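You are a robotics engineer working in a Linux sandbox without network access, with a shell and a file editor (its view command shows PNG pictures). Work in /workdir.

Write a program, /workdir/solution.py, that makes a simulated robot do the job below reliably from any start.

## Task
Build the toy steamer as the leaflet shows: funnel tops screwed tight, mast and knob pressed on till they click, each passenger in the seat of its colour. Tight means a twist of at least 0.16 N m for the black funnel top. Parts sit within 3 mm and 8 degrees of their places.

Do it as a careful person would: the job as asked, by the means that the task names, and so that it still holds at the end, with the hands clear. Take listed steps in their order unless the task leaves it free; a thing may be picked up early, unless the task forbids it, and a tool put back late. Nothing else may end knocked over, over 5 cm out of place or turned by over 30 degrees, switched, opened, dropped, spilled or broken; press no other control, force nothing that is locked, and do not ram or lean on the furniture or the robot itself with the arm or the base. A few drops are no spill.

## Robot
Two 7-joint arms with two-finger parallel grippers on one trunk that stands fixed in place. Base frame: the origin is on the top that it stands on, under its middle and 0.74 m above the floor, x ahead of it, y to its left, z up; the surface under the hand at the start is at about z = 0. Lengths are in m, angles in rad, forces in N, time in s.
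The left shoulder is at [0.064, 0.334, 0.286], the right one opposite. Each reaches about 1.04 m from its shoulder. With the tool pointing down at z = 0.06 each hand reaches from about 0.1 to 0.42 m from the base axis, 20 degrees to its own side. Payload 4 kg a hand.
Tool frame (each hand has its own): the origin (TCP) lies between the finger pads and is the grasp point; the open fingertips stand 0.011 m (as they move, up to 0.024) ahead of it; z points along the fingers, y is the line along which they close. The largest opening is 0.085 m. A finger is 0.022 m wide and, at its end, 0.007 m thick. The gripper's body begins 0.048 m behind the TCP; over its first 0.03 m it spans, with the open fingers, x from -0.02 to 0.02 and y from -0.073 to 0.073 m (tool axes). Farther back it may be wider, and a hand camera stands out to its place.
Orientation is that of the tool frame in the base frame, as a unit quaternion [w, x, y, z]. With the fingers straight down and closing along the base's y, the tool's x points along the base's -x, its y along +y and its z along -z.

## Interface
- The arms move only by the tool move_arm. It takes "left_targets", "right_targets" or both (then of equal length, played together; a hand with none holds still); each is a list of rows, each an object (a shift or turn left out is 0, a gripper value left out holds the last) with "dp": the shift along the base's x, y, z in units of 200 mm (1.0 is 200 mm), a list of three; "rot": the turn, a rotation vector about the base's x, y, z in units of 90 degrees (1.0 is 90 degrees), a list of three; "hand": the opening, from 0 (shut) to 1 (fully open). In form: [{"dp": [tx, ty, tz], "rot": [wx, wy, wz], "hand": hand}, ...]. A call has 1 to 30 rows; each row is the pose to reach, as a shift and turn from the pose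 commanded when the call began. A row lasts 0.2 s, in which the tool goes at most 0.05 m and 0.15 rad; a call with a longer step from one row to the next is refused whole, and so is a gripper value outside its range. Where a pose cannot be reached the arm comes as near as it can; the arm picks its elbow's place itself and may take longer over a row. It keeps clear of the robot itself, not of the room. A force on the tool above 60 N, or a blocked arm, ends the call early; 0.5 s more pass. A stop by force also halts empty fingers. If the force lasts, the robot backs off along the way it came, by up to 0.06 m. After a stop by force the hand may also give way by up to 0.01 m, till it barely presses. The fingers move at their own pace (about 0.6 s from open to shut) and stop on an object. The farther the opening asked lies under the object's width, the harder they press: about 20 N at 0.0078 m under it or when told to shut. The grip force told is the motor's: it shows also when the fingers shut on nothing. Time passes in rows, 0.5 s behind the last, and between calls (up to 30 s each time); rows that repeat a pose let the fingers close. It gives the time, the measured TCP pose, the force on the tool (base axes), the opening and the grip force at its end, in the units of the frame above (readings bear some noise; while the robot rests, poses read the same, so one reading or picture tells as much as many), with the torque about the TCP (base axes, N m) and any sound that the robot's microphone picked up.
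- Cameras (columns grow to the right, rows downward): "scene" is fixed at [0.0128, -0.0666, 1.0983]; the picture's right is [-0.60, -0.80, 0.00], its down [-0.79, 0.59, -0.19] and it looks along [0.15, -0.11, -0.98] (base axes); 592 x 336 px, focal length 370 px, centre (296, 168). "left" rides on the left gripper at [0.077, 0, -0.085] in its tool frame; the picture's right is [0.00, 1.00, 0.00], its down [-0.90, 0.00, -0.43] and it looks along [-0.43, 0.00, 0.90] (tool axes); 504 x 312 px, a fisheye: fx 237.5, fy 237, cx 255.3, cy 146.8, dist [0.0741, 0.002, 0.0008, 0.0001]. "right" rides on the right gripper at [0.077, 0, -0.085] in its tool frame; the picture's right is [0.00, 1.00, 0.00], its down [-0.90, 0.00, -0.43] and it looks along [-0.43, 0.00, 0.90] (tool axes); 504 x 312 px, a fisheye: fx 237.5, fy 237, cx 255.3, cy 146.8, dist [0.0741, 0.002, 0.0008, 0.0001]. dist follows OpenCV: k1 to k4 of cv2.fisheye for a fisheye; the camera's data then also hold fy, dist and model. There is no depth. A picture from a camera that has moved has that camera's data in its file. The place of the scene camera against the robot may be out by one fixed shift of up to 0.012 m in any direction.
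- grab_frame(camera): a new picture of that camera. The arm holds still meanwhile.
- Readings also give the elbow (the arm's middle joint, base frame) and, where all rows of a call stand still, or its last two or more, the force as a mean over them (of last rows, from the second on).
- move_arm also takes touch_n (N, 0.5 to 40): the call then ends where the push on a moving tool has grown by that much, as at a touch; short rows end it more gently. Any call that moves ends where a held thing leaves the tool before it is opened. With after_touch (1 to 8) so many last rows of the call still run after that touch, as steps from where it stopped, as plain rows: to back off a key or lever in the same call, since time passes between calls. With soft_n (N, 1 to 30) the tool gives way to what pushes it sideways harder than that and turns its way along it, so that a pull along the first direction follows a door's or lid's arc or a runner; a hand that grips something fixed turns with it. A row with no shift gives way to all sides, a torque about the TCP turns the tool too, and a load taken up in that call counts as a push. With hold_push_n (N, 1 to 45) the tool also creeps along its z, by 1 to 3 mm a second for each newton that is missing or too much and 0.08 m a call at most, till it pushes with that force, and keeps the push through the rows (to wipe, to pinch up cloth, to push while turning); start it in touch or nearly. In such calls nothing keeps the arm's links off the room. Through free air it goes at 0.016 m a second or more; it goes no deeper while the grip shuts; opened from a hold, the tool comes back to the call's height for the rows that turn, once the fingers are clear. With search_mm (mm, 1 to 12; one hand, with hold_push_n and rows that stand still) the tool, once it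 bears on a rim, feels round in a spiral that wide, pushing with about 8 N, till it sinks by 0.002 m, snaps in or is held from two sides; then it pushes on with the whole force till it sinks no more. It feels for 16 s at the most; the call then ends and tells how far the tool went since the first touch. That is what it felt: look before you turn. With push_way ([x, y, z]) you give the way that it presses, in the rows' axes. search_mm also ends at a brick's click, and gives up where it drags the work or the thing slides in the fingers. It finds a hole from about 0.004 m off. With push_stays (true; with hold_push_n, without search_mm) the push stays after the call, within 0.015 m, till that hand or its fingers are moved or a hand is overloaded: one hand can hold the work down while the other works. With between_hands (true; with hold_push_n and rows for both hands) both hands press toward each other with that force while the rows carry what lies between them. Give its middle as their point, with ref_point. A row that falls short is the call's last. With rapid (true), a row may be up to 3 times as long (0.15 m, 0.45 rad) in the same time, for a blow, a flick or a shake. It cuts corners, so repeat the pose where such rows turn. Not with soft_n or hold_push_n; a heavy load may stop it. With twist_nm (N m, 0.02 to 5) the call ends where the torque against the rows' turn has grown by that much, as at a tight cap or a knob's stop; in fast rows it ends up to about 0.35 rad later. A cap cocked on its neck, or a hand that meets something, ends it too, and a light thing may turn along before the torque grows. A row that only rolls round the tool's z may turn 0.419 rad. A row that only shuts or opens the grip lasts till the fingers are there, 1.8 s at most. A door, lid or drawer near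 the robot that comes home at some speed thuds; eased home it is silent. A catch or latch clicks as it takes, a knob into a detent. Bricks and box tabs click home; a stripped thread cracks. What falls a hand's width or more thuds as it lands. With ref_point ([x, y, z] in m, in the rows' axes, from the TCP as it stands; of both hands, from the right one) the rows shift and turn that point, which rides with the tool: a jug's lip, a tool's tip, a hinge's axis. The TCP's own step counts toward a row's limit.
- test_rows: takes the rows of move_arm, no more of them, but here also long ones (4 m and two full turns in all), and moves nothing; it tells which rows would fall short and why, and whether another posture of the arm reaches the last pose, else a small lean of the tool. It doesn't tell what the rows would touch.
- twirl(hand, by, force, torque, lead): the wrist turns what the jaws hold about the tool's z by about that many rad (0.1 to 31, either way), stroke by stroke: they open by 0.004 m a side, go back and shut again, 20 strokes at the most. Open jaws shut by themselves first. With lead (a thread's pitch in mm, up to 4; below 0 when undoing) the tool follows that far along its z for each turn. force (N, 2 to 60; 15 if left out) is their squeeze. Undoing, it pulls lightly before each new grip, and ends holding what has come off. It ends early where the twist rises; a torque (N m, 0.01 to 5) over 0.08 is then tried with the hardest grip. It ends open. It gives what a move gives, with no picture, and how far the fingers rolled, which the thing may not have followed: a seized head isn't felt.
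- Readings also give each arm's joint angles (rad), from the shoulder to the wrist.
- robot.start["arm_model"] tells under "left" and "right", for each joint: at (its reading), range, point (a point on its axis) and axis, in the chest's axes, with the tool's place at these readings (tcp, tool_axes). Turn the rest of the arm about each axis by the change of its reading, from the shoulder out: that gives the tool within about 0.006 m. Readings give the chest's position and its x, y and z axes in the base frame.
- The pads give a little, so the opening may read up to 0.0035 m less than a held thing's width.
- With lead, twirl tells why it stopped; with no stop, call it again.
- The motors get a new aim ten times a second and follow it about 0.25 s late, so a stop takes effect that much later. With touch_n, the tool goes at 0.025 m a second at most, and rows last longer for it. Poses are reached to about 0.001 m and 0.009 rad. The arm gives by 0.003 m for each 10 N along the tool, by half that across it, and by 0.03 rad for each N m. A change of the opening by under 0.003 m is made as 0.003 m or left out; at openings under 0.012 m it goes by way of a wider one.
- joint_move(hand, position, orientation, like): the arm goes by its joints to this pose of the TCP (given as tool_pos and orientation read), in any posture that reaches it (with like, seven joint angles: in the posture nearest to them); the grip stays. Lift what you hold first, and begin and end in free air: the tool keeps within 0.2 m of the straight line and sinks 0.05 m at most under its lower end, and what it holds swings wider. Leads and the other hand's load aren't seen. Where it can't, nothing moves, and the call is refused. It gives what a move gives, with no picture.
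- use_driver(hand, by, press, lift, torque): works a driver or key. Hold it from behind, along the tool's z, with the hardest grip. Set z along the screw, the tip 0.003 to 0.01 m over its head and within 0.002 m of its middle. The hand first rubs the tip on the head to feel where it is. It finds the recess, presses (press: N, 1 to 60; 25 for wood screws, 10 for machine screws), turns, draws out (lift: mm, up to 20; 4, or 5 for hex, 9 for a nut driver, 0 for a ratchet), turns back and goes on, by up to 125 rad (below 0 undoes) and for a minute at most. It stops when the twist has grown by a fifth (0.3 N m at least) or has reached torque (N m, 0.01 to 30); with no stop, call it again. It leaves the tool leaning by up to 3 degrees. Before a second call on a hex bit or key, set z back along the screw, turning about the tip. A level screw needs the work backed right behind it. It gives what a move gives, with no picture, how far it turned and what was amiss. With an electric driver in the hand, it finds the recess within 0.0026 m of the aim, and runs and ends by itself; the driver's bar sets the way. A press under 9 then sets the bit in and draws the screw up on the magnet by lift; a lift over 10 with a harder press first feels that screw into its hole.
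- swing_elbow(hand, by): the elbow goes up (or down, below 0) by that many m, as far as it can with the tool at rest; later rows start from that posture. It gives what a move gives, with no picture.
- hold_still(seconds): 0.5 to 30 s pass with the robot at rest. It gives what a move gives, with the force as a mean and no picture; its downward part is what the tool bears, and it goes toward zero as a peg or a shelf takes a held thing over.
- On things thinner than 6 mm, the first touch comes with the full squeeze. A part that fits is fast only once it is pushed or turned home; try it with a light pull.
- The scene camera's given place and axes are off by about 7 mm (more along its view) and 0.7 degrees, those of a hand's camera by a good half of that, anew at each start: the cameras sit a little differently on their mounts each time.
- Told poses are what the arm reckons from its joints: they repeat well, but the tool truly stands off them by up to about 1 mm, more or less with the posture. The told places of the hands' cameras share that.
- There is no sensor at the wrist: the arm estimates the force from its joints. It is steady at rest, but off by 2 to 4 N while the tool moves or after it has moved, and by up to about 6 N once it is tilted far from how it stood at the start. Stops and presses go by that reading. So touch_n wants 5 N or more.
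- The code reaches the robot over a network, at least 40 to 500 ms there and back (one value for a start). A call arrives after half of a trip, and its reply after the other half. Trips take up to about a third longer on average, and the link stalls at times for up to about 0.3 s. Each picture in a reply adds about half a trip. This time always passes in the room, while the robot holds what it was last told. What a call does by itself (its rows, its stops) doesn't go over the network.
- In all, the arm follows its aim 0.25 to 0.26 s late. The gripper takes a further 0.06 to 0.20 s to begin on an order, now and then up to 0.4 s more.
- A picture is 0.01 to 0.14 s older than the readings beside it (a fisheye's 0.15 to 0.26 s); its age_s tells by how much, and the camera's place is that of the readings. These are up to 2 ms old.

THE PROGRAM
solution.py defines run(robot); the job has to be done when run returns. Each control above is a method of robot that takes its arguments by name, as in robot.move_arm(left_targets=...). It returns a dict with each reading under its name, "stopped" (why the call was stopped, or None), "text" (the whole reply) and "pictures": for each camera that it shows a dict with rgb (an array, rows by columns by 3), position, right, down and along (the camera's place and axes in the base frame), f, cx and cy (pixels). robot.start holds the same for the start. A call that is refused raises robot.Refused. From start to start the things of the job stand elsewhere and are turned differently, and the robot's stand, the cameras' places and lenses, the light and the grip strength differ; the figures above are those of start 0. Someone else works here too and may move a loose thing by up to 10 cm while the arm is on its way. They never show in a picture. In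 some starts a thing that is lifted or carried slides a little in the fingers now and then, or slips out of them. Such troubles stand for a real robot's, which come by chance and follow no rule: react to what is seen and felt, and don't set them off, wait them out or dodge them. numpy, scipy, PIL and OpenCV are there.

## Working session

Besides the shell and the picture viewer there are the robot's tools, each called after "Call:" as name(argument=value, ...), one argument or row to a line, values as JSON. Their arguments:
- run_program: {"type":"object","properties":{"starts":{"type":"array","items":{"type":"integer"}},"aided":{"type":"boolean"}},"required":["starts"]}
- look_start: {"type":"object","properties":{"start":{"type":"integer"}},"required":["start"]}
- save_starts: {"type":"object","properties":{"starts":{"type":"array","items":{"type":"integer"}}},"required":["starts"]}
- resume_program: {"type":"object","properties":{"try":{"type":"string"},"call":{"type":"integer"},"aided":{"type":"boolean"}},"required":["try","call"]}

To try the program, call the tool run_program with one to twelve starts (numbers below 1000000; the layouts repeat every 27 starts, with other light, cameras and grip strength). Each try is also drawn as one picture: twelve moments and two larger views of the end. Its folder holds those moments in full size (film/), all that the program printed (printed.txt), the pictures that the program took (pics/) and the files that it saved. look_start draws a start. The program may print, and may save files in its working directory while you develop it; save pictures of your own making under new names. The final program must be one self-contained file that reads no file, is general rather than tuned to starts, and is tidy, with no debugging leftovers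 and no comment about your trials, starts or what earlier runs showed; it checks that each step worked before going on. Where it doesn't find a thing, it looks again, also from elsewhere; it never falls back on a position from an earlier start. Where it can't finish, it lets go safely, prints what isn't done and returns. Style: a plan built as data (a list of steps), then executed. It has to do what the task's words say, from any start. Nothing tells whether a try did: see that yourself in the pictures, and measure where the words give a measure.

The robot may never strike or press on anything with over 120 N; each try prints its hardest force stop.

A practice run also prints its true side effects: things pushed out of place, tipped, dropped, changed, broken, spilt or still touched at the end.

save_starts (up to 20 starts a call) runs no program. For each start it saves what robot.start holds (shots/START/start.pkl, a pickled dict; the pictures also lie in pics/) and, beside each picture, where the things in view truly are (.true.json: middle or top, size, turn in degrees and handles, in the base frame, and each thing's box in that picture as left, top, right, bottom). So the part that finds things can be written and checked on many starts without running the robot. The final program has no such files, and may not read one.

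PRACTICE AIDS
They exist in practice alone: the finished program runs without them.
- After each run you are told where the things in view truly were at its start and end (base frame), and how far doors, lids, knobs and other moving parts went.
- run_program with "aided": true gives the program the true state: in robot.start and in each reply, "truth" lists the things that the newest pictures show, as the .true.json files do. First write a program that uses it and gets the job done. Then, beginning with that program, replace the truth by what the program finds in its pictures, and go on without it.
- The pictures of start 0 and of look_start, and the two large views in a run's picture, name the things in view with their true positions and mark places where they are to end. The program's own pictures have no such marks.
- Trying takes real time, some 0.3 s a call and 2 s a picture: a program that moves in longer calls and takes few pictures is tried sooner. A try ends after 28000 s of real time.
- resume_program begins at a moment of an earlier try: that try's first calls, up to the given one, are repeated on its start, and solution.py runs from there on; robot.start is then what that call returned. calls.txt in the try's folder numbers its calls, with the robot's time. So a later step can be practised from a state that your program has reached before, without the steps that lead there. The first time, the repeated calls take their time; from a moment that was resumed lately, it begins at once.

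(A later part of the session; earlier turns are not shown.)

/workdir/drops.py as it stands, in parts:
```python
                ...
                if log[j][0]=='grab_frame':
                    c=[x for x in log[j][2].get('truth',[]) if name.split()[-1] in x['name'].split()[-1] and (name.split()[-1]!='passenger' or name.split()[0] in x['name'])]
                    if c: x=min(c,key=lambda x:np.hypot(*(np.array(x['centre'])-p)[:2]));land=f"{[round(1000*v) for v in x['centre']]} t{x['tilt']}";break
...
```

Call:
run_program(
  starts=[27,34,39,40,42,43,49,50,51,52,53,30],
  aided=true,
)

```text
start 27: the program ran to its end; ended at 1846 s after 821 calls; force stops 0; side effects: none; picture: runs/021_start27/film.png
truly, at the start (base frame, m): toy steamer hull middle [0.307, -0.154, 0.069], turned -89.0 degrees; orange lifeboat middle [0.292, 0.207, 0.013], turned -90.0 degrees; orange lifeboat middle [0.292, 0.124, 0.013], turned -90.0 degrees; white saloon block middle [0.455, 0.195, 0.02], turned -90.0 degrees; blue upper deck middle [0.37, 0.195, 0.017], turned -90.0 degrees; tall wheelhouse middle [0.452, -0.423, 0.032], turned -90.0 degrees; low yellow cabin middle [0.292, 0.277, 0.019], turned -90.0 degrees; red funnel middle [0.225, 0.267, 0.022], turned -90.0 degrees; white funnel band middle [0.378, -0.423, 0.011], turned -90.0 degrees; red funnel middle [0.225, 0.195, 0.022], turned -90.0 degrees; white funnel band middle [0.304, -0.423, 0.011], turned -90.0 degrees; green lookout basket middle [0.378, -0.567, 0.013], turned -90.0 degrees; green peg passenger middle [0.304, -0.567, 0.03], turned -90.0 degrees; yellow peg passenger middle [0.23, -0.423, 0.03], turned -90.0 degrees; purple peg passenger middle [0.23, -0.495, 0.03],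 turned -90.0 degrees; blue peg passenger middle [0.23, -0.567, 0.03], turned -90.0 degrees
truly, at the end (base frame, m): toy steamer hull middle [0.306, -0.152, 0.069], turned -89.0 degrees; orange lifeboat middle [0.262, -0.135, 0.048], turned -89.0 degrees; orange lifeboat middle [0.35, -0.133, 0.048], turned -89.0 degrees; white saloon block middle [0.306, -0.135, 0.055], turned -89.0 degrees; blue upper deck middle [0.306, -0.135, 0.074], turned -89.0 degrees; tall wheelhouse middle [0.307, -0.22, 0.067], turned 91.0 degrees; low yellow cabin middle [0.305, -0.049, 0.054], turned -89.0 degrees; red funnel middle [0.306, -0.104, 0.095], turned -140.0 degrees; white funnel band middle [0.306, -0.104, 0.118], turned 21.0 degrees; red funnel middle [0.306, -0.164, 0.095], turned -105.0 degrees; white funnel band middle [0.306, -0.164, 0.118], turned 5.0 degrees; green lookout basket middle [0.307, -0.277, 0.12], turned -29.0 degrees; green peg passenger middle [0.265, -0.216, 0.065], turned -89.0 degrees; yellow peg passenger middle [0.251, -0.286, 0.009], turned 18.0 degrees; purple peg passenger middle [0.262, -0.052, 0.065], turned 76.0 degrees; blue peg passenger middle [0.347, -0.051, 0.065], turned 15.0 degrees
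failed: ['yellow passenger']

start 34: the program ran to its end; ended at 1772 s after 851 calls; force stops 0; side effects: none; picture: runs/021_start34/film.png
truly, at the start (base frame, m): toy steamer hull middle [0.3, -0.1, 0.069], turned -90.0 degrees; orange lifeboat middle [0.292, 0.257, 0.013], turned -90.0 degrees; orange lifeboat middle [0.292, 0.174, 0.013], turned -90.0 degrees; white saloon block middle [0.455, 0.245, 0.02], turned -90.0 degrees; blue upper deck middle [0.37, 0.245, 0.017], turned -90.0 degrees; tall wheelhouse middle [0.452, -0.373, 0.032], turned -90.0 degrees; low yellow cabin middle [0.292, 0.327, 0.019], turned -90.0 degrees; red funnel middle [0.211, 0.346, 0.022], turned 78.0 degrees; white funnel band middle [0.378, -0.373, 0.011], turned -90.0 degrees; red funnel middle [0.225, 0.245, 0.022], turned -90.0 degrees; white funnel band middle [0.304, -0.373, 0.011], turned -90.0 degrees; green lookout basket middle [0.378, -0.517, 0.013], turned -90.0 degrees; green peg passenger middle [0.304, -0.517, 0.03], turned -90.0 degrees; yellow peg passenger middle [0.23, -0.373, 0.03], turned -90.0 degrees; purple peg passenger middle [0.23, -0.445, 0.03], turned -90.0 degrees; blue peg passenger middle [0.23, -0.517, 0.03], turned -90.0 degrees
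truly, at the end (base frame, m): toy steamer hull middle [0.3, -0.1, 0.069], turned -90.0 degrees; orange lifeboat middle [0.257, -0.082, 0.048], turned -91.0 degrees; orange lifeboat middle [0.344, -0.082, 0.048], turned 90.0 degrees; white saloon block middle [0.301, -0.082, 0.055], turned -90.0 degrees; blue upper deck middle [0.301, -0.082, 0.074], turned -91.0 degrees; tall wheelhouse middle [0.299, -0.168, 0.067], turned -90.0 degrees; low yellow cabin middle [0.301, 0.004, 0.054], turned 89.0 degrees; red funnel middle [0.301, -0.052, 0.095], turned 15.0 degrees; white funnel band middle [0.301, -0.052, 0.118], turned 141.0 degrees; red funnel middle [0.3, -0.111, 0.095], turned -114.0 degrees; white funnel band middle [0.3, -0.112, 0.118], turned 19.0 degrees; green lookout basket middle [0.299, -0.225, 0.12], turned -15.0 degrees; green peg passenger middle [0.257, -0.163, 0.065], turned -75.0 degrees; yellow peg passenger middle [0.342, -0.163, 0.065], turned -6.0 degrees; purple peg passenger middle [0.258, 0.001, 0.065], turned 74.0 degrees; blue peg passenger middle [0.343, 0.0, 0.065], turned 14.0 degrees
failed: []

start 39: the program ran to its end; ended at 1866 s after 859 calls; force stops 0; side effects: none; picture: runs/021_start39/film.png
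truly, at the start (base frame, m): toy steamer hull middle [0.3, -0.15, 0.069], turned -90.0 degrees; orange lifeboat middle [0.292, 0.207, 0.013], turned -90.0 degrees; orange lifeboat middle [0.292, 0.124, 0.013], turned -90.0 degrees; white saloon block middle [0.455, 0.195, 0.02], turned -90.0 degrees; blue upper deck middle [0.37, 0.195, 0.017], turned -90.0 degrees; tall wheelhouse middle [0.452, -0.423, 0.032], turned -90.0 degrees; low yellow cabin middle [0.292, 0.277, 0.019], turned -90.0 degrees; red funnel middle [0.21, 0.26, 0.022], turned -116.0 degrees; white funnel band middle [0.378, -0.423, 0.011], turned -90.0 degrees; red funnel middle [0.225, 0.195, 0.022], turned -90.0 degrees; white funnel band middle [0.304, -0.423, 0.011], turned -90.0 degrees; green lookout basket middle [0.378, -0.567, 0.013], turned -90.0 degrees; green peg passenger middle [0.304, -0.567, 0.03], turned -90.0 degrees; yellow peg passenger middle [0.23, -0.423, 0.03], turned -90.0 degrees; purple peg passenger middle [0.23, -0.495, 0.03], turned -90.0 degrees; blue peg passenger middle [0.23, -0.567, 0.03], turned -90.0 degrees
truly, at the end (base frame, m): toy steamer hull middle [0.3, -0.15, 0.069], turned -90.0 degrees; orange lifeboat middle [0.256, -0.132, 0.048], turned -90.0 degrees; orange lifeboat middle [0.344, -0.132, 0.048], turned -90.0 degrees; white saloon block middle [0.3, -0.133, 0.055], turned -90.0 degrees; blue upper deck middle [0.3, -0.132, 0.074], turned -90.0 degrees; tall wheelhouse middle [0.3, -0.219, 0.067], turned -90.0 degrees; low yellow cabin middle [0.299, -0.047, 0.054], turned -90.0 degrees; red funnel middle [0.3, -0.102, 0.095], turned -147.0 degrees; white funnel band middle [0.3, -0.102, 0.118], turned 135.0 degrees; red funnel middle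 [0.3, -0.162, 0.095], turned 126.0 degrees; green lookout basket middle [0.301, -0.275, 0.12], turned -16.0 degrees; green peg passenger middle [0.258, -0.214, 0.065], turned -90.0 degrees; yellow peg passenger middle [0.343, -0.213, 0.065], turned -105.0 degrees; purple peg passenger middle [0.256, -0.05, 0.065], turned 75.0 degrees; blue peg passenger middle [0.342, -0.049, 0.065], turned 14.0 degrees; striped lifebuoy middle [0.299, 0.0, 0.046], turned -36.0 degrees
failed: []

start 40: the program ran to its end; ended at 1577 s after 745 calls; force stops 0; side effects: none; picture: runs/021_start40/film.png
truly, at the start (base frame, m): toy steamer hull middle [0.313, -0.162, 0.069], turned -92.0 degrees; orange lifeboat middle [0.292, 0.207, 0.013], turned -90.0 degrees; orange lifeboat middle [0.292, 0.124, 0.013], turned -90.0 degrees; white saloon block middle [0.455, 0.195, 0.02], turned -90.0 degrees; blue upper deck middle [0.37, 0.195, 0.017], turned -90.0 degrees; tall wheelhouse middle [0.452, -0.423, 0.032], turned -90.0 degrees; low yellow cabin middle [0.292, 0.277, 0.019], turned -90.0 degrees; red funnel middle [0.205, 0.278, 0.022], turned -88.0 degrees; white funnel band middle [0.378, -0.423, 0.011], turned -90.0 degrees; red funnel middle [0.225, 0.195, 0.022], turned -90.0 degrees; white funnel band middle [0.304, -0.423, 0.011], turned -90.0 degrees; green lookout basket middle [0.378, -0.567, 0.013], turned -90.0 degrees; green peg passenger middle [0.304, -0.567, 0.03], turned -90.0 degrees; yellow peg passenger middle [0.23, -0.423, 0.03], turned -90.0 degrees; purple peg passenger middle [0.23, -0.495, 0.03], turned -90.0 degrees; blue peg passenger middle [0.23, -0.567, 0.03], turned -90.0 degrees
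truly, at the end (base frame, m): toy steamer hull middle [0.313, -0.162, 0.069], turned -92.0 degrees; orange lifeboat middle [0.27, -0.141, 0.048], turned -93.0 degrees; orange lifeboat middle [0.358, -0.146, 0.048], turned -92.0 degrees; white saloon block middle [0.314, -0.144, 0.055], turned -93.0 degrees; blue upper deck middle [0.401, -0.024, 0.004], turned -67.0 degrees; tall wheelhouse middle [0.309, -0.23, 0.067], turned -93.0 degrees; low yellow cabin middle [0.317, -0.058, 0.054], turned -92.0 degrees; red funnel middle [0.205, 0.278, 0.022], turned -88.0 degrees; white funnel band middle [0.378, -0.423, 0.011], turned -90.0 degrees; red funnel middle [0.225, 0.195, 0.022], turned -90.0 degrees; white funnel band middle [0.304, -0.423, 0.011], turned -90.0 degrees; green lookout basket middle [0.308, -0.286, 0.12], turned 133.0 degrees; green peg passenger middle [0.267, -0.222, 0.065], turned -92.0 degrees; yellow peg passenger middle [0.352, -0.226, 0.065], turned -107.0 degrees; purple peg passenger middle [0.275, -0.059, 0.065], turned 73.0 degrees; blue peg passenger middle [0.36, -0.063, 0.065], turned 141.0 degrees
failed: ['upper deck']

start 42: the program ran to its end; ended at 1873 s after 851 calls; force stops 0; side effects: none; picture: runs/021_start42/film.png
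truly, at the start (base frame, m): toy steamer hull middle [0.31, -0.163, 0.069], turned -90.0 degrees; orange lifeboat middle [0.292, 0.207, 0.013], turned -90.0 degrees; orange lifeboat middle [0.292, 0.124, 0.013], turned -90.0 degrees; white saloon block middle [0.455, 0.195, 0.02], turned -90.0 degrees; blue upper deck middle [0.37, 0.195, 0.017], turned -90.0 degrees; tall wheelhouse middle [0.452, -0.423, 0.032], turned -90.0 degrees; low yellow cabin middle [0.292, 0.277, 0.019], turned -90.0 degrees; red funnel middle [0.2, 0.289, 0.022], turned -113.0 degrees; white funnel band middle [0.378, -0.423, 0.011], turned -90.0 degrees; red funnel middle [0.225, 0.195, 0.022], turned -90.0 degrees; white funnel band middle [0.304, -0.423, 0.011], turned -90.0 degrees; green lookout basket middle [0.378, -0.567, 0.013], turned -90.0 degrees; green peg passenger middle [0.304, -0.567, 0.03], turned -90.0 degrees; yellow peg passenger middle [0.23, -0.423, 0.03], turned -90.0 degrees; purple peg passenger middle [0.23, -0.495, 0.03], turned -90.0 degrees; blue peg passenger middle [0.23, -0.567, 0.03], turned -90.0 degrees
truly, at the end (base frame, m): toy steamer hull middle [0.31, -0.163, 0.069], turned -90.0 degrees; orange lifeboat middle [0.266, -0.145, 0.048], turned -90.0 degrees; orange lifeboat middle [0.354, -0.145, 0.048], turned -91.0 degrees; white saloon block middle [0.31, -0.146, 0.055], turned -90.0 degrees; blue upper deck middle [0.292, 0.054, 0.014], turned -147.0 degrees; tall wheelhouse middle [0.309, -0.232, 0.067], turned -91.0 degrees; low yellow cabin middle [0.311, -0.06, 0.054], turned -91.0 degrees; red funnel middle [0.2, 0.289, 0.022], turned -113.0 degrees; white funnel band middle [0.379, -0.423, 0.011], turned -90.0 degrees; red funnel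 middle [0.225, 0.195, 0.022], turned -90.0 degrees; white funnel band middle [0.304, -0.423, 0.011], turned -90.0 degrees; green lookout basket middle [0.309, -0.288, 0.12], turned -17.0 degrees; green peg passenger middle [0.268, -0.226, 0.065], turned 20.0 degrees; yellow peg passenger middle [0.329, -0.262, 0.065], turned -103.0 degrees; purple peg passenger middle [0.268, -0.062, 0.065], turned 74.0 degrees; blue peg passenger middle [0.353, -0.063, 0.065], turned 15.0 degrees
failed: ['upper deck', 'knob', 'yellow passenger']

start 43: the program ran to its end; ended at 1778 s after 923 calls; force stops 0; side effects: none; picture: runs/021_start43/film.png
truly, at the start (base frame, m): toy steamer hull middle [0.3, -0.15, 0.069], turned -90.0 degrees; orange lifeboat middle [0.292, 0.207, 0.013], turned -90.0 degrees; orange lifeboat middle [0.292, 0.124, 0.013], turned -90.0 degrees; white saloon block middle [0.455, 0.195, 0.02], turned -90.0 degrees; blue upper deck middle [0.37, 0.195, 0.017], turned -90.0 degrees; tall wheelhouse middle [0.452, -0.423, 0.032], turned -90.0 degrees; low yellow cabin middle [0.292, 0.277, 0.019], turned -90.0 degrees; red funnel middle [0.225, 0.267, 0.022], turned -90.0 degrees; white funnel band middle [0.378, -0.423, 0.011], turned -90.0 degrees; red funnel middle [0.225, 0.195, 0.022], turned -90.0 degrees; white funnel band middle [0.304, -0.423, 0.011], turned -90.0 degrees; green lookout basket middle [0.378, -0.567, 0.013], turned -90.0 degrees; green peg passenger middle [0.304, -0.567, 0.03], turned -90.0 degrees; yellow peg passenger middle [0.23, -0.423, 0.03], turned -90.0 degrees; purple peg passenger middle [0.23, -0.495, 0.03], turned -90.0 degrees; blue peg passenger middle [0.23, -0.567, 0.03],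 turned -90.0 degrees
truly, at the end (base frame, m): toy steamer hull middle [0.299, -0.151, 0.069], turned -91.0 degrees; orange lifeboat middle [0.255, -0.132, 0.048], turned -91.0 degrees; orange lifeboat middle [0.344, -0.134, 0.048], turned -91.0 degrees; white saloon block middle [0.299, -0.133, 0.055], turned -90.0 degrees; blue upper deck middle [0.299, -0.133, 0.074], turned -91.0 degrees; tall wheelhouse middle [0.298, -0.218, 0.067], turned -90.0 degrees; low yellow cabin middle [0.3, -0.047, 0.054], turned -90.0 degrees; red funnel middle [0.102, 0.267, 0.014], turned -113.0 degrees; white funnel band middle [0.378, -0.423, 0.011], turned -90.0 degrees; red funnel middle [0.299, -0.162, 0.095], turned -106.0 degrees; white funnel band middle [0.299, -0.163, 0.118], turned -14.0 degrees; green lookout basket middle [0.298, -0.275, 0.12], turned -23.0 degrees; green peg passenger middle [0.256, -0.213, 0.065], turned -90.0 degrees; yellow peg passenger middle [0.341, -0.215, 0.065], turned -106.0 degrees; purple peg passenger middle [0.258, -0.049, 0.065], turned 85.0 degrees; blue peg passenger middle [0.343, -0.05, 0.065], turned 15.0 degrees
failed: ['funnel']

start 49: the program ran to its end; ended at 2575 s after 1147 calls; force stops 0; side effects: none; picture: runs/021_start49/film.png
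truly, at the start (base frame, m): toy steamer hull middle [0.3, -0.15, 0.069], turned -90.0 degrees; orange lifeboat middle [0.292, 0.207, 0.013], turned -90.0 degrees; orange lifeboat middle [0.292, 0.124, 0.013], turned -90.0 degrees; white saloon block middle [0.455, 0.195, 0.02], turned -90.0 degrees; blue upper deck middle [0.37, 0.195, 0.017], turned -90.0 degrees; tall wheelhouse middle [0.452, -0.423, 0.032], turned -90.0 degrees; low yellow cabin middle [0.292, 0.277, 0.019], turned -90.0 degrees; red funnel middle [0.213, 0.294, 0.022], turned -148.0 degrees; white funnel band middle [0.378, -0.423, 0.011], turned -90.0 degrees; red funnel middle [0.225, 0.195, 0.022], turned -90.0 degrees; white funnel band middle [0.304, -0.423, 0.011], turned -90.0 degrees; green lookout basket middle [0.378, -0.567, 0.013], turned -90.0 degrees; green peg passenger middle [0.304, -0.567, 0.03], turned -90.0 degrees; yellow peg passenger middle [0.23, -0.423, 0.03], turned -90.0 degrees; purple peg passenger middle [0.23, -0.495, 0.03], turned -90.0 degrees; blue peg passenger middle [0.23, -0.567, 0.03], turned -90.0 degrees
truly, at the end (base frame, m): toy steamer hull middle [0.3, -0.15, 0.069], turned -90.0 degrees; orange lifeboat middle [0.344, -0.133, 0.048], turned -90.0 degrees; orange lifeboat middle [0.256, -0.132, 0.048], turned -90.0 degrees; white saloon block middle [0.3, -0.133, 0.055], turned -90.0 degrees; blue upper deck middle [0.301, -0.132, 0.074], turned -90.0 degrees; tall wheelhouse middle [0.3, -0.218, 0.067], turned -90.0 degrees; low yellow cabin middle [0.3, -0.046, 0.054], turned -90.0 degrees; red funnel middle [0.213, 0.294, 0.022], turned -148.0 degrees; white funnel band middle [0.378, -0.423, 0.011], turned -90.0 degrees; red funnel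 middle [0.378, -0.116, 0.014], turned 40.0 degrees; white funnel band middle [0.304, -0.423, 0.011], turned -90.0 degrees; green lookout basket middle [0.3, -0.275, 0.12], turned -16.0 degrees; green peg passenger middle [0.257, -0.213, 0.065], turned -90.0 degrees; yellow peg passenger middle [0.342, -0.213, 0.065], turned -105.0 degrees; purple peg passenger middle [0.257, -0.049, 0.065], turned 75.0 degrees; blue peg passenger middle [0.342, -0.049, 0.065], turned 176.0 degrees
failed: ['funnel', 'funnel']

start 50: the program ran to its end; ended at 1809 s after 806 calls; force stops 0; side effects: none; picture: runs/021_start50/film.png
truly, at the start (base frame, m): toy steamer hull middle [0.3, -0.1, 0.069], turned -90.0 degrees; orange lifeboat middle [0.292, 0.257, 0.013], turned -90.0 degrees; orange lifeboat middle [0.292, 0.174, 0.013], turned -90.0 degrees; white saloon block middle [0.455, 0.245, 0.02], turned -90.0 degrees; blue upper deck middle [0.37, 0.245, 0.017], turned -90.0 degrees; tall wheelhouse middle [0.452, -0.373, 0.032], turned -90.0 degrees; low yellow cabin middle [0.292, 0.327, 0.019], turned -90.0 degrees; red funnel middle [0.225, 0.317, 0.022], turned -90.0 degrees; white funnel band middle [0.378, -0.373, 0.011], turned -90.0 degrees; red funnel middle [0.225, 0.245, 0.022], turned -90.0 degrees; white funnel band middle [0.304, -0.373, 0.011], turned -90.0 degrees; green lookout basket middle [0.378, -0.517, 0.013], turned -90.0 degrees; green peg passenger middle [0.304, -0.517, 0.03], turned -90.0 degrees; yellow peg passenger middle [0.23, -0.373, 0.03], turned -90.0 degrees; purple peg passenger middle [0.23, -0.445, 0.03], turned -90.0 degrees; blue peg passenger middle [0.23, -0.517, 0.03], turned -90.0 degrees
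truly, at the end (base frame, m): toy steamer hull middle [0.299, -0.1, 0.069], turned -90.0 degrees; orange lifeboat middle [0.255, -0.081, 0.048], turned -90.0 degrees; orange lifeboat middle [0.342, -0.081, 0.048], turned -90.0 degrees; white saloon block middle [0.299, -0.082, 0.055], turned -90.0 degrees; blue upper deck middle [0.299, -0.082, 0.074], turned -90.0 degrees; tall wheelhouse middle [0.299, -0.168, 0.067], turned -90.0 degrees; low yellow cabin middle [0.298, 0.005, 0.054], turned 90.0 degrees; red funnel middle [0.299, -0.052, 0.095], turned -150.0 degrees; white funnel band middle [0.299, -0.052, 0.118], turned 21.0 degrees; red funnel middle [0.299, -0.112, 0.095], turned -112.0 degrees; white funnel band middle [0.299, -0.111, 0.118], turned 22.0 degrees; green lookout basket middle [0.298, -0.224, 0.12], turned -3.0 degrees; green peg passenger middle [0.257, -0.162, 0.065], turned -75.0 degrees; yellow peg passenger middle [0.342, -0.163, 0.065], turned -105.0 degrees; purple peg passenger middle [0.257, 0.001, 0.065], turned 75.0 degrees; blue peg passenger middle [0.341, 0.001, 0.065], turned 15.0 degrees
failed: []

start 51: the program ran to its end; ended at 2430 s after 966 calls; force stops 0; side effects: none; picture: runs/021_start51/film.png
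truly, at the start (base frame, m): toy steamer hull middle [0.306, -0.212, 0.069], turned -91.0 degrees; orange lifeboat middle [0.292, 0.157, 0.013], turned -90.0 degrees; orange lifeboat middle [0.292, 0.074, 0.013], turned -90.0 degrees; white saloon block middle [0.455, 0.145, 0.02], turned -90.0 degrees; blue upper deck middle [0.37, 0.145, 0.017], turned -90.0 degrees; tall wheelhouse middle [0.452, -0.473, 0.032], turned -90.0 degrees; low yellow cabin middle [0.292, 0.227, 0.019], turned -90.0 degrees; red funnel middle [0.225, 0.217, 0.022], turned -90.0 degrees; white funnel band middle [0.378, -0.473, 0.011], turned -90.0 degrees; red funnel middle [0.225, 0.145, 0.022], turned -90.0 degrees; white funnel band middle [0.304, -0.473, 0.011], turned -90.0 degrees; green lookout basket middle [0.378, -0.617, 0.013], turned -90.0 degrees; green peg passenger middle [0.304, -0.617, 0.03], turned -90.0 degrees; yellow peg passenger middle [0.23, -0.473, 0.03], turned -90.0 degrees; purple peg passenger middle [0.23, -0.545, 0.03], turned -90.0 degrees; blue peg passenger middle [0.23, -0.617, 0.03], turned -90.0 degrees
truly, at the end (base frame, m): toy steamer hull middle [0.306, -0.212, 0.069], turned -92.0 degrees; orange lifeboat middle [0.263, -0.193, 0.048], turned -92.0 degrees; orange lifeboat middle [0.35, -0.195, 0.048], turned -92.0 degrees; white saloon block middle [0.306, -0.194, 0.055], turned -92.0 degrees; blue upper deck middle [0.306, -0.195, 0.074], turned -92.0 degrees; tall wheelhouse middle [0.304, -0.281, 0.067], turned -92.0 degrees; low yellow cabin middle [0.308, -0.108, 0.054], turned -92.0 degrees; red funnel middle [0.307, -0.164, 0.095], turned -131.0 degrees; white funnel band middle [0.307, -0.165, 0.118], turned 2.0 degrees;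 red funnel middle [0.305, -0.224, 0.095], turned -108.0 degrees; green lookout basket middle [0.302, -0.338, 0.12], turned -34.0 degrees; green peg passenger middle [0.261, -0.275, 0.065], turned 178.0 degrees; yellow peg passenger middle [0.346, -0.276, 0.065], turned -107.0 degrees; purple peg passenger middle [0.219, -0.365, 0.009], turned 108.0 degrees; blue peg passenger middle [0.351, -0.113, 0.065], turned 14.0 degrees; striped lifebuoy middle [0.31, -0.062, 0.046], turned -39.0 degrees
failed: ['purple passenger']

start 52: the program ran to its end; ended at 2353 s after 1104 calls; force stops 0; side effects: none; picture: runs/021_start52/film.png
truly, at the start (base frame, m): toy steamer hull middle [0.3, -0.15, 0.069], turned -90.0 degrees; orange lifeboat middle [0.292, 0.207, 0.013], turned -90.0 degrees; orange lifeboat middle [0.292, 0.124, 0.013], turned -90.0 degrees; white saloon block middle [0.455, 0.195, 0.02], turned -90.0 degrees; blue upper deck middle [0.37, 0.195, 0.017], turned -90.0 degrees; tall wheelhouse middle [0.452, -0.423, 0.032], turned -90.0 degrees; low yellow cabin middle [0.292, 0.277, 0.019], turned -90.0 degrees; red funnel middle [0.225, 0.267, 0.022], turned -90.0 degrees; white funnel band middle [0.378, -0.423, 0.011], turned -90.0 degrees; red funnel middle [0.225, 0.195, 0.022], turned -90.0 degrees; white funnel band middle [0.304, -0.423, 0.011], turned -90.0 degrees; green lookout basket middle [0.378, -0.567, 0.013], turned -90.0 degrees; green peg passenger middle [0.304, -0.567, 0.03], turned -90.0 degrees; yellow peg passenger middle [0.23, -0.423, 0.03], turned -90.0 degrees; purple peg passenger middle [0.23, -0.495, 0.03], turned -90.0 degrees; blue peg passenger middle [0.23, -0.567, 0.03], turned -90.0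 degrees
truly, at the end (base frame, m): toy steamer hull middle [0.297, -0.149, 0.069], turned -95.0 degrees; orange lifeboat middle [0.255, -0.126, 0.048], turned -95.0 degrees; orange lifeboat middle [0.343, -0.135, 0.048], turned -95.0 degrees; white saloon block middle [0.299, -0.131, 0.055], turned -95.0 degrees; blue upper deck middle [0.299, -0.131, 0.074], turned -95.0 degrees; tall wheelhouse middle [0.291, -0.217, 0.067], turned -95.0 degrees; low yellow cabin middle [0.306, -0.045, 0.054], turned -95.0 degrees; red funnel middle [0.302, -0.101, 0.095], turned -146.0 degrees; white funnel band middle [0.301, -0.101, 0.118], turned 106.0 degrees; red funnel middle [0.297, -0.161, 0.095], turned -110.0 degrees; white funnel band middle [0.296, -0.161, 0.118], turned 2.0 degrees; green lookout basket middle [0.287, -0.273, 0.12], turned -24.0 degrees; green peg passenger middle [0.25, -0.209, 0.065], turned 77.0 degrees; yellow peg passenger middle [0.335, -0.215, 0.065], turned -110.0 degrees; purple peg passenger middle [0.263, -0.044, 0.065], turned 70.0 degrees; blue peg passenger middle [0.348, -0.051, 0.065], turned 32.0 degrees
failed: ['knob']

start 53: the program ran to its end; ended at 3119 s after 1384 calls; force stops 0; side effects: none; picture: runs/021_start53/film.png
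truly, at the start (base frame, m): toy steamer hull middle [0.3, -0.15, 0.069], turned -90.0 degrees; orange lifeboat middle [0.292, 0.207, 0.013], turned -90.0 degrees; orange lifeboat middle [0.292, 0.124, 0.013], turned -90.0 degrees; white saloon block middle [0.455, 0.195, 0.02], turned -90.0 degrees; blue upper deck middle [0.37, 0.195, 0.017], turned -90.0 degrees; tall wheelhouse middle [0.452, -0.423, 0.032], turned -90.0 degrees; low yellow cabin middle [0.292, 0.277, 0.019], turned -90.0 degrees; red funnel middle [0.225, 0.267, 0.022], turned -90.0 degrees; white funnel band middle [0.378, -0.423, 0.011], turned -90.0 degrees; red funnel middle [0.225, 0.195, 0.022], turned -90.0 degrees; white funnel band middle [0.304, -0.423, 0.011], turned -90.0 degrees; green lookout basket middle [0.378, -0.567, 0.013], turned -90.0 degrees; green peg passenger middle [0.304, -0.567, 0.03], turned -90.0 degrees; yellow peg passenger middle [0.23, -0.423, 0.03], turned -90.0 degrees; purple peg passenger middle [0.23, -0.495, 0.03], turned -90.0 degrees; blue peg passenger middle [0.23, -0.567, 0.03], turned -90.0 degrees
truly, at the end (base frame, m): toy steamer hull middle [0.297, -0.148, 0.069], turned -88.0 degrees; orange lifeboat middle [0.253, -0.131, 0.048], turned -88.0 degrees; orange lifeboat middle [0.34, -0.128, 0.048], turned 92.0 degrees; white saloon block middle [0.296, -0.13, 0.055], turned -88.0 degrees; blue upper deck middle [0.297, -0.13, 0.074], turned -88.0 degrees; tall wheelhouse middle [0.299, -0.216, 0.067], turned -88.0 degrees; low yellow cabin middle [0.293, -0.044, 0.054], turned 92.0 degrees; red funnel middle [0.295, -0.1, 0.095], turned -127.0 degrees; white funnel band middle [0.295, -0.1, 0.118], turned 26.0 degrees; red funnel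 middle [0.298, -0.159, 0.095], turned -103.0 degrees; green lookout basket middle [0.302, -0.273, 0.12], turned 15.0 degrees; green peg passenger middle [0.258, -0.213, 0.065], turned 94.0 degrees; yellow peg passenger middle [0.342, -0.209, 0.065], turned 43.0 degrees; purple peg passenger middle [0.251, -0.049, 0.065], turned 77.0 degrees; blue peg passenger middle [0.335, -0.045, 0.065], turned 49.0 degrees; striped lifebuoy middle [0.291, 0.002, 0.046], turned -36.0 degrees
failed: []

start 30: the program ran to its end; ended at 2701 s after 1287 calls; force stops 0; side effects: none; picture: runs/021_start30/film.png
truly, at the start (base frame, m): toy steamer hull middle [0.3, -0.2, 0.069], turned -90.0 degrees; orange lifeboat middle [0.292, 0.157, 0.013], turned -90.0 degrees; orange lifeboat middle [0.292, 0.074, 0.013], turned -90.0 degrees; white saloon block middle [0.455, 0.145, 0.02], turned -90.0 degrees; blue upper deck middle [0.37, 0.145, 0.017], turned -90.0 degrees; tall wheelhouse middle [0.452, -0.473, 0.032], turned -90.0 degrees; low yellow cabin middle [0.292, 0.227, 0.019], turned -90.0 degrees; red funnel middle [0.099, 0.221, 0.017], turned -153.0 degrees; white funnel band middle [0.378, -0.473, 0.011], turned -90.0 degrees; red funnel middle [0.225, 0.145, 0.022], turned -90.0 degrees; white funnel band middle [0.304, -0.473, 0.011], turned -90.0 degrees; green lookout basket middle [0.378, -0.617, 0.013], turned -90.0 degrees; green peg passenger middle [0.304, -0.617, 0.03], turned -90.0 degrees; yellow peg passenger middle [0.23, -0.473, 0.03], turned -90.0 degrees; purple peg passenger middle [0.23, -0.545, 0.03], turned -90.0 degrees; blue peg passenger middle [0.23, -0.617, 0.03], turned -90.0 degrees
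truly, at the end (base frame, m): toy steamer hull middle [0.3, -0.2, 0.069], turned -90.0 degrees; orange lifeboat middle [0.256, -0.182, 0.048], turned -90.0 degrees; orange lifeboat middle [0.344, -0.182, 0.048], turned -90.0 degrees; white saloon block middle [0.3, -0.182, 0.055], turned -90.0 degrees; blue upper deck middle [0.3, -0.182, 0.074], turned -90.0 degrees; tall wheelhouse middle [0.3, -0.268, 0.067], turned -88.0 degrees; low yellow cabin middle [0.3, -0.096, 0.054], turned -90.0 degrees; red funnel middle [0.3, -0.151, 0.095], turned -98.0 degrees; white funnel band middle [0.301, -0.152, 0.118], turned 130.0 degrees; red funnel middle [0.3, -0.212, 0.095], turned -175.0 degrees; white funnel band middle [0.3, -0.212, 0.118], turned 7.0 degrees; green lookout basket middle [0.3, -0.325, 0.12], turned -31.0 degrees; green peg passenger middle [0.258, -0.264, 0.065], turned 173.0 degrees; yellow peg passenger middle [0.342, -0.263, 0.065], turned -80.0 degrees; purple peg passenger middle [0.258, -0.1, 0.065], turned -165.0 degrees; blue peg passenger middle [0.342, -0.099, 0.065], turned 17.0 degrees
failed: []
```

```bash
cd /workdir; cp -r src src_021; sed -i "s/name.split()\[-1\] in x\['name'\].split()\[-1\]/name.split()[-1] in x['name'] and ('band' in x['name'])==('band' in name) and ('top' in x['name'])==('top' in name)/" drops.py; python drops.py $(ls runs | grep ^021) 2>&1 | cut -c1-190
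```

```text
-- 021_start27
ok wheelhous @213 z91 [459,-283,17] t89 | +73 [458,-284,17] t90 e0.69 c0.71 | 
ok knob @613 z85  | +29 [304,-495,16] t0 e0.97 c0.98 | 
XX yellow pa @742 z76 [251,-286,9] t90 | +29 [250,-286,10] t89 e0.81 c0.97 | there is no way to take ~ 
-- 021_start30
ok lifeboat @88 z131 [336,-216,50] t90 | +25 [335,-215,50] t87 e0.82 c0.73 | ~ or a thing beside it has
ok funnel @388 z176 [-27,-241,17] t180 | +24 [-27,-240,17] t0 e0.99 c0.95 | 
ok funnel ba @608 z172 [300,-212,118] t0 | +30 [486,-22,14] t39 e0.93 c1.00 | 
ok purple pa @916 z91 [229,-605,14] t90 | +29 [228,-605,14] t90 e0.82 c0.73 | 
ok yellow pa @1015 z137 [386,-199,9] t90 | +40 [385,-199,9] t90 e0.69 c0.95 | 
ok green pas @1142 z60 [466,-106,9] t90 | +29 [466,-105,9] t90 e0.72 c0.87 | 
-- 021_start34
ok lifeboat @69 z92 [115,35,10] t90 | +29 [114,35,10] t90 e0.87 c0.86 | 
ok cabin @275 z96 [299,157,19] t0 | +29 [299,158,19] t0 e0.90 c0.82 | 
ok funnel ba @459 z191 [300,-112,118] t0 | +21 [220,-92,6] t0 e0.99 c1.00 | 
ok yellow pa @760 z138 [278,-283,25] t0 | +29 [277,-283,24] t0 e0.89 c0.98 | 
-- 021_start39
ok funnel @250 z178 [371,-48,14] t90 | +29 [370,-48,15] t90 e0.92 c0.91 | 
ok funnel ba @422 z119 [403,-295,6] t0 | +10 [403,-295,6] t0 e0.99 c1.00 | 
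ok funnel to @474 z81  | +29 [369,-459,16] t0 e0.81 c0.96 | 
ok blue pass @697 z78 [229,-567,30] t0 | +29 [229,-568,30] t0 e0.90 c0.74 | 
-- 021_start40
ok lifeboat @107 z64 [295,151,15] t90 | +29 [295,152,15] t87 e0.77 c0.68 | ~ or a thing beside it has
XX upper dec @235 z152 [395,-15,23] t45 | +29 [395,-14,24] t45 e0.91 c0.99 | ~ could not be taken as it;there is no way to take ~ 
ok basket @405 z188 [445,-302,8] t180 | +29 [444,-302,8] t180 e0.93 c0.96 | 
ok blue pass @557 z153 [438,-132,9] t90 | +30 [438,-131,10] t90 e0.78 c0.85 | 
-- 021_start42
ok saloon @149 z182 [457,-92,15] t0 | +18 [457,-91,15] t0 e0.93 c0.84 | 
XX upper dec @210 z158 [292,54,14] t10 | +10 [292,57,11] t0 e0.74 c1.00 | there is no way to take ~ 
ok cabin @257 z84 [304,258,19] t0 | +29 [304,259,19] t0 e0.83 c0.80 | 
ok wheelhous @327 z90 [437,-403,32] t0 | +29 [436,-402,32] t0 e0.81 c0.86 | 
XX knob @485 z194  | +37 [264,-494,17] t16 e0.81 c0.90 | fingers did not close on ~
XX yellow pa @658 z170 [329,-262,65] t0 | +22 [328,-261,64] t1 e0.80 c0.89 | there is no way to take ~ 
ok green pas @696 z145 [156,-275,9] t90 | +29 [155,-275,9] t90 e0.79 c0.86 | ~ or a thing beside it has
-- 021_start43
ok cabin @193 z99 [296,56,17] t88 | +29 [297,57,17] t90 e0.70 c0.82 | 
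XX funnel @394 z87 [102,267,14] t90 | +29 [103,267,15] t90 e0.93 c0.86 | there is no way to take ~ 
ok funnel to @510 z154  | +29 [417,-360,14] t90 e0.80 c0.94 | 
ok mast @636 z110  | +22 [399,-464,64] t0 e0.82 c0.98 | 
ok basket @702 z196 [294,-350,8] t0 | +29 [294,-350,8] t0 e0.89 c1.00 | 
-- 021_start49
ok lifeboat @68 z110 [321,150,15] t90 | +29 [322,150,15] t87 e0.87 c0.72 | 
ok upper dec @270 z180 [453,-156,4] t0 | +19 [454,-155,3] t0 e0.92 c0.97 | 
ok wheelhous @360 z107 [357,-331,27] t0 | +29 [357,-330,27] t0 e0.79 c0.82 | 
XX funnel @472 z180 [290,-130,92] t90 | +22 [290,-130,92] t90 e0.90 c0.96 | ~ could not be taken as it;there is no way to take ~ 
XX funnel  |  | there is no way to take ~ 
ok lifebuoy @672 z112 [210,19,6] t0 | +20 [210,19,5] t0 e0.82 c0.99 | 
ok knob @794 z167  | +29 [208,-346,11] t90 e0.87 c0.95 | 
ok blue pass @914 z96 [218,-289,9] t90 | +29 [218,-289,9] t90 e0.78 c0.86 | 
ok yellow pa @1039 z70 [230,-423,30] t0 | +29 [231,-423,30] t0 e0.83 c0.95 | 
-- 021_start50
ok lifeboat @98 z66 [291,260,13] t0 | +29 [291,260,13] t1 e0.94 c0.95 | 
ok cabin @250 z97 [328,318,26] t88 | +29 [328,318,25] t86 e0.70 c0.78 | 
ok yellow pa @721 z63 [230,-373,30] t0 | +29 [230,-372,30] t0 e0.88 c0.81 | 
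-- 021_start51
ok lifeboat @68 z76 [292,74,13] t0 | +29 [291,74,13] t0 e0.95 c0.94 | 
ok funnel ba @340 z187 [150,-369,6] t180 | +19 [150,-370,6] t0 e0.86 c0.95 | 
XX purple pa @637 z207 [218,-331,9] t90 | +28 [219,-332,9] t90 e0.66 c0.76 | ~ could not be taken as it;~ is nowhere to be seen;~ could not be take
-- 021_start52
ok lifeboat @69 z85 [314,8,48] t0 | +22 [315,8,48] t1 e0.97 c0.89 | fingers did not close on ~
ok upper dec @246 z113 [336,144,17] t11 | +10 [337,144,16] t11 e0.93 c0.95 | ~ could not be taken as it
ok funnel ba @497 z165 [301,-162,118] t0 | +29 [433,-299,15] t90 e0.81 c0.63 | ~ could not be taken as it
XX knob @727 z201  | +37 [207,-232,11] t90 e0.88 c0.99 | there is no way to take ~ 
ok blue pass @848 z106 [254,-457,30] t0 | +29 [254,-457,30] t0 e0.89 c0.82 | 
ok green pas @996 z70 [475,-35,9] t90 | +36 [476,-35,9] t90 e0.77 c0.92 | left arm did not get there
-- 021_start53
ok lifeboat @69 z122 [338,52,8] t180 | +29 [337,52,8] t179 e0.86 c0.78 | ~ could not be taken as it;~ or a thing beside it has
ok cabin @340 z96 [265,192,19] t180 | +29 [264,192,19] t180 e0.79 c0.54 | left arm did not get there
ok funnel ba @683 z127 [378,-423,11] t0 | +10 [168,-307,6] t0 e0.94 c0.93 | 
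ok basket @884 z189 [327,-286,48] t0 | +22 [326,-288,48] t1 e0.85 c0.94 | 
ok blue pass @981 z79 [266,-466,14] t90 | +29 [264,-467,14] t90 e0.77 c0.74 | 
ok yellow pa @1125 z116 [326,-423,14] t90 | +29 [324,-424,14] t90 e0.66 c0.77 | 
ok green pas @1266 z126 [166,-257,9] t90 | +40 [166,-259,9] t90 e0.67 c0.85 | 
```

```bash
cd /workdir; sec(){ awk -v n="$2" '/=====/{on=0} $0 ~ "DROP "n{on=1} on' runs/021_start$1/dbg.txt | grep -v -E 'cross|>>|in hand|line up|gripped|hull \[' | cut -c1-150 | awk '{k=$0; sub(/^ *[0-9]+ /,"",k); if(k!=p)print; p=k}' | head -${3:-16}; echo; }; sec 27 "yellow"; sec 40 "upper"; sec 42 upper; sec 42 knob 22; sec 42 yellow; sec 43 "funnel share"; sec 49 "funnel share"; sec 51 purple 30; sec 52 knob
```

```text
 742 DROP yellow passenger share 0.23 lean 0.00 [ 255.59 -376.41   75.64]
 744 TROUBLE the yellow passenger slipped out of the fingers
 745 hunt [ 0.26 -0.38  0.  ] ['yellow passenger']
 752 suspect yellow passenger [ 250.89 -286.11    8.9 ] 90.00 [1.00 e0.65 c0.95]
 771 identify [ 250.77 -286.71    8.9 ] 90.00 [1.00 e0.73 c0.98] [ 250.48 -286.16   10.03] 89.13 [1.00 e0.81 c0.97]
 771 seen yellow passenger [ 250.48 -286.16   10.03] 89.13 [1.00 e0.81 c0.97] True
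 771 TROUBLE there is no way to take the yellow passenger to its place
 772 FAILED yellow passenger

 235 DROP upper deck share 0.66 lean 20.43 [332.49 -33.   151.9 ]
 237 TROUBLE the upper deck slipped out of the fingers
 238 hunt [ 0.33 -0.03  0.  ] ['upper deck']
 245 suspect upper deck [395.38 -13.83  22.09] 44.61 [0.95 e0.97 c1.00]
 264 identify [394.95 -14.1   23.82] 44.90 [0.95 e0.91 c0.99]
 264 seen upper deck [394.95 -14.1   23.82] 44.90 [0.95 e0.91 c0.99] True
 264 shove upper deck right [342.29  50.6   38.65] [ 0.71 -0.71  0.  ]
 270 TROUBLE the upper deck could not be taken as it lay and has been pushed
 271 hunt [0.38 0.01 0.  ] ['upper deck']
 278 suspect upper deck [401.42 -22.06   3.17] 0.00 [0.98 e0.97 c0.99]
 278 seen upper deck [401.42 -22.06   3.17] 0.00 [0.98 e0.97 c0.99] True
 278 TROUBLE there is no way to take the upper deck to its place
 278 FAILED upper deck

 210 DROP upper deck share 0.60 lean -30.80 [333.54  -1.07 158.07]
 212 TROUBLE the upper deck slipped out of the fingers
 213 hunt [ 0.33 -0.01  0.  ] ['upper deck']
 220 suspect upper deck [291.88  57.23  11.47] 0.00 [0.89 e0.74 c1.00]
 220 seen upper deck [291.88  57.23  11.47] 0.00 [0.89 e0.74 c1.00] True
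 220 grip left [225.57 121.14  32.35] yaw -60.00 lean 10.00 open 44.00 cost 2.27
 220 grip left [422.05 -76.19  27.35] yaw -45.40 lean 10.00 open 44.00 cost 2.27
 224 look lifebuoy [0.55 0.41 0.  ] [1.00 e0.78 c0.97]
 228 look lifebuoy [-0.19  0.41  0.  ] [1.00 e0.83 c0.84]
 231 shut 30.80 [-0.14 -0.36 -0.06]
 242 TROUBLE there is no way to take the upper deck to its place
 243 FAILED upper deck

 485 DROP knob share 0.89 lean 12.01 [ 313.73 -310.01  193.68]
 490 standing [ 0.01  0.   -0.48] [0.88 e0.22 c0.08]
 494 standing [  0.02   0.06 -21.72] [1.00 e0.68 c0.01]
 497 standing [ -0.    -0.06 -18.16] [1.00 e0.72 c0.01]
 497 TROUBLE the knob slipped out of the fingers
 497 hunt [ 0.31 -0.31  0.  ] ['knob']
 503 suspect knob [ 263.07 -495.7    15.85] 0.00 [1.00 e0.91 c0.86]
 522 identify [ 264.83 -493.09   15.8 ] 90.00 [1.00 e0.78 c0.88] [ 264.2  -494.15   17.45] 16.33 [1.00 e0.81 c0.90]
 522 seen knob [ 264.2  -494.15   17.45] 16.33 [1.00 e0.81 c0.90] True
 522 grip right [ 267.47 -497.9    44.35] yaw -16.63 lean 5.35 open 45.60 cost 0.20
 522 grip right [417.32 -74.3   41.03] yaw 30.00 lean -10.00 open 45.60 cost 0.20
 526 look knob [ 0.43 -0.01  0.  ] [1.00 e0.92 c0.99]
 530 look knob [0.81 0.35 0.  ] [1.00 e0.77 c0.95]
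 534 shut 0.00 [0. 0. 0.]
 535 TROUBLE the fingers did not close on the knob
 538 grip right [ 268.7  -497.55   44.35] yaw -16.63 lean 5.35 open 45.60 cost 0.20
 538 grip right [417.32 -74.3   41.03] yaw 30.00 lean -10.00 open 45.60 cost 0.20
 542 look knob [0.04 1.83 0.  ] [1.00 e0.91 c0.99]
 546 look knob [0.55 0.35 0.  ] [1.00 e0.76 c0.97]
 550 shut 0.00 [0. 0. 0.]
 551 TROUBLE the fingers did not close on the knob
 554 grip right [ 269.29 -495.37   44.35] yaw -16.63 lean 5.35 open 45.60 cost 0.20

 658 DROP yellow passenger share 0.82 lean 0.00 [ 328.5  -262.43  170.01]
 660 TROUBLE the yellow passenger slipped out of the fingers
 661 hunt [ 0.33 -0.26  0.  ] ['yellow passenger']
 668 suspect yellow passenger [ 328.65 -261.69   58.16] 178.49 [0.68 e0.93 c0.86]
 680 identify [ 328.17 -261.48   64.3 ] 1.16 [0.91 e0.80 c0.89]
 680 seen yellow passenger [ 328.17 -261.48   64.3 ] 1.16 [0.91 e0.80 c0.89] True
 680 TROUBLE there is no way to take the yellow passenger to its place
 681 FAILED yellow passenger

 394 DROP funnel share 0.00 lean -16.79 [214.1  270.3   86.56]
 396 TROUBLE the funnel slipped out of the fingers
 397 hunt [0.23 0.27 0.  ] ['funnel']
 404 suspect funnel [103.34 266.88  14.65] 90.00 [1.00 e0.96 c0.72]
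 423 identify [102.64 267.23  14.65] 90.00 [1.00 e0.93 c0.86]
 423 seen funnel [102.64 267.23  14.65] 90.00 [1.00 e0.93 c0.86] True
 423 grip left [136.51 231.6   28.11] yaw -45.00 lean 30.00 open 58.00 cost 2.24
 423 grip left [424.27 -67.78  28.11] yaw 59.43 lean 30.00 open 58.00 cost 2.24
 427 look lifebuoy [ 5.24 -5.39  0.  ] [1.00 e0.79 c0.90]
 431 look lifebuoy [-0.39  0.36  0.  ] [1.00 e0.74 c0.75]
 434 shut 30.40 [-0.36  0.12 -0.37]
 445 TROUBLE there is no way to take the funnel to its place
 446 FAILED funnel

 472 DROP funnel share 0.91 lean 28.37 [ 302.71 -145.43  179.72]
 474 TROUBLE the funnel slipped out of the fingers
 475 hunt [ 0.29 -0.13  0.  ] ['funnel']
 482 suspect funnel [ 290.21 -129.89   90.5 ] 88.66 [0.90 e0.91 c1.00]
 494 identify [ 290.48 -130.09   92.07] 89.94 [0.95 e0.90 c0.96]
 494 seen funnel [ 290.48 -130.09   92.07] 89.94 [0.95 e0.90 c0.96] True
 494 grip left [ 296.53 -132.36  108.8 ] yaw -61.63 lean 0.06 open 53.30 cost 0.42
 494 grip left [422.8  -76.99  34.91] yaw -54.78 lean -0.00 open 53.30 cost 0.42
 498 look funnel [-0.07  0.    0.  ] [0.76 e0.92 c0.51]
 502 look funnel [-0.01 -0.22  0.  ] [0.70 e0.96 c0.52]
 505 shut 29.70 [ 0.44  0.04 -0.2 ]
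 516 grip left [416.41 -59.05  33.78] yaw 133.72 lean 28.88 open 53.30 cost 7.70
 516 grip left [425.13 -53.89  33.49] yaw -105.00 lean -60.00 open 53.30 cost 7.70
 520 look funnel [3.53 1.49 0.  ] [1.00 e0.88 c1.00]
 524 look funnel [-0.35 -0.07  0.  ] [1.00 e0.93 c1.00]
 527 shut 29.70 [ 0.02 -0.1   0.05]

 637 DROP purple passenger share 0.52 lean 0.00 [ 248.36 -321.71  207.18]
 639 TROUBLE the purple passenger slipped out of the fingers
 639 hunt [ 0.25 -0.32  0.  ] ['purple passenger']
 646 suspect purple passenger [ 217.84 -332.34    8.9 ] 90.00 [1.00 e0.72 c0.65]
 665 identify [ 218.83 -332.32    8.9 ] 90.00 [1.00 e0.66 c0.76]
 665 seen purple passenger [ 218.83 -332.32    8.9 ] 90.00 [1.00 e0.66 c0.76] True
 665 shove purple passenger left [ 218.83 -293.99   38.15] [-0. -1.  0.]
 675 TROUBLE the purple passenger could not be taken as it lay and has been pushed
 676 hunt [ 0.22 -0.33  0.  ] ['purple passenger']
 683 suspect purple passenger [ 216.5  -346.26    8.9 ] 90.00 [1.00 e0.80 c0.67]
 702 identify [ 215.66 -345.15    8.9 ] 90.00 [1.00 e0.62 c0.72]
 702 hunt [ 0.1  -0.28  0.  ] ['purple passenger']
 709 suspect purple passenger [-124.63 -292.46   24.5 ] 180.00 [0.54 e0.78 c0.52]
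 715 REFUSED joint_move it found no way there; nothing moved
 730 identify
 730 hunt [ 0.35 -0.28  0.  ] ['purple passenger']
 738 hunt [ 0.1  -0.55  0.  ] ['purple passenger']
 744 suspect purple passenger [ 189.88 -469.45   88.9 ] 100.09 [1.00 e0.50 c0.42]
 756 identify
 756 hunt [ 0.31 -0.21  0.  ] ['purple passenger']
 762 suspect purple passenger [ 217.35 -346.17    8.9 ] 90.00 [0.91 e0.75 c0.62]
 781 identify [ 215.92 -345.5     8.9 ] 90.00 [1.00 e0.64 c0.74]
 781 hunt [ 0.35 -0.28  0.  ] ['purple passenger']
 788 hunt [ 0.1  -0.28  0.  ] ['purple passenger']
 794 suspect purple passenger [-122.48 -291.46   24.5 ] 180.00 [0.54 e0.74 c0.56]
 800 REFUSED joint_move it found no way there; nothing moved
 815 identify
 815 hunt [0.35 0.   0.  ] ['purple passenger']
 825 TROUBLE the purple passenger is nowhere to be seen
 826 hunt [ 0.31 -0.21  0.  ] ['purple passenger']

 727 DROP knob share 0.94 lean 0.00 [ 287.63 -286.48  200.99]
 732 standing [ 0.    0.02 17.32] [0.79 e0.19 c0.01]
 736 standing [  0.05   0.06 -23.9 ] [1.00 e0.78 c0.00]
 739 standing [  0.07  -0.05 -24.93] [1.00 e0.86 c0.00]
 739 TROUBLE the knob slipped out of the fingers
 739 hunt [ 0.29 -0.29  0.  ] ['knob']
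 745 suspect knob [ 205.48 -231.3    10.8 ] 90.00 [1.00 e0.92 c0.96]
 764 identify [ 206.52 -232.15   10.8 ] 90.00 [1.00 e0.88 c0.99]
 764 seen knob [ 206.52 -232.15   10.8 ] 90.00 [1.00 e0.88 c0.99] True
 764 grip left [ 206.52 -232.15   28.59] yaw 172.05 lean -0.00 open 45.70 cost 0.19
 764 grip left [420.   -73.52  31.59] yaw -38.57 lean -0.00 open 45.70 cost 0.19
 771 look knob [0.86 0.92 0.  ] [1.00 e0.90 c1.00]
 775 look knob [-0.14  0.21  0.  ] [1.00 e0.88 c0.99]
 778 shut 21.10 [ 0.48 -0.03 -0.08]
 789 grip left [429.78 -61.26  26.46] yaw -128.57 lean -45.00 open 45.60 cost 6.14
 789 grip left [424.06 -58.37  29.53] yaw 75.00 lean 45.00 open 45.60 cost 6.14
```

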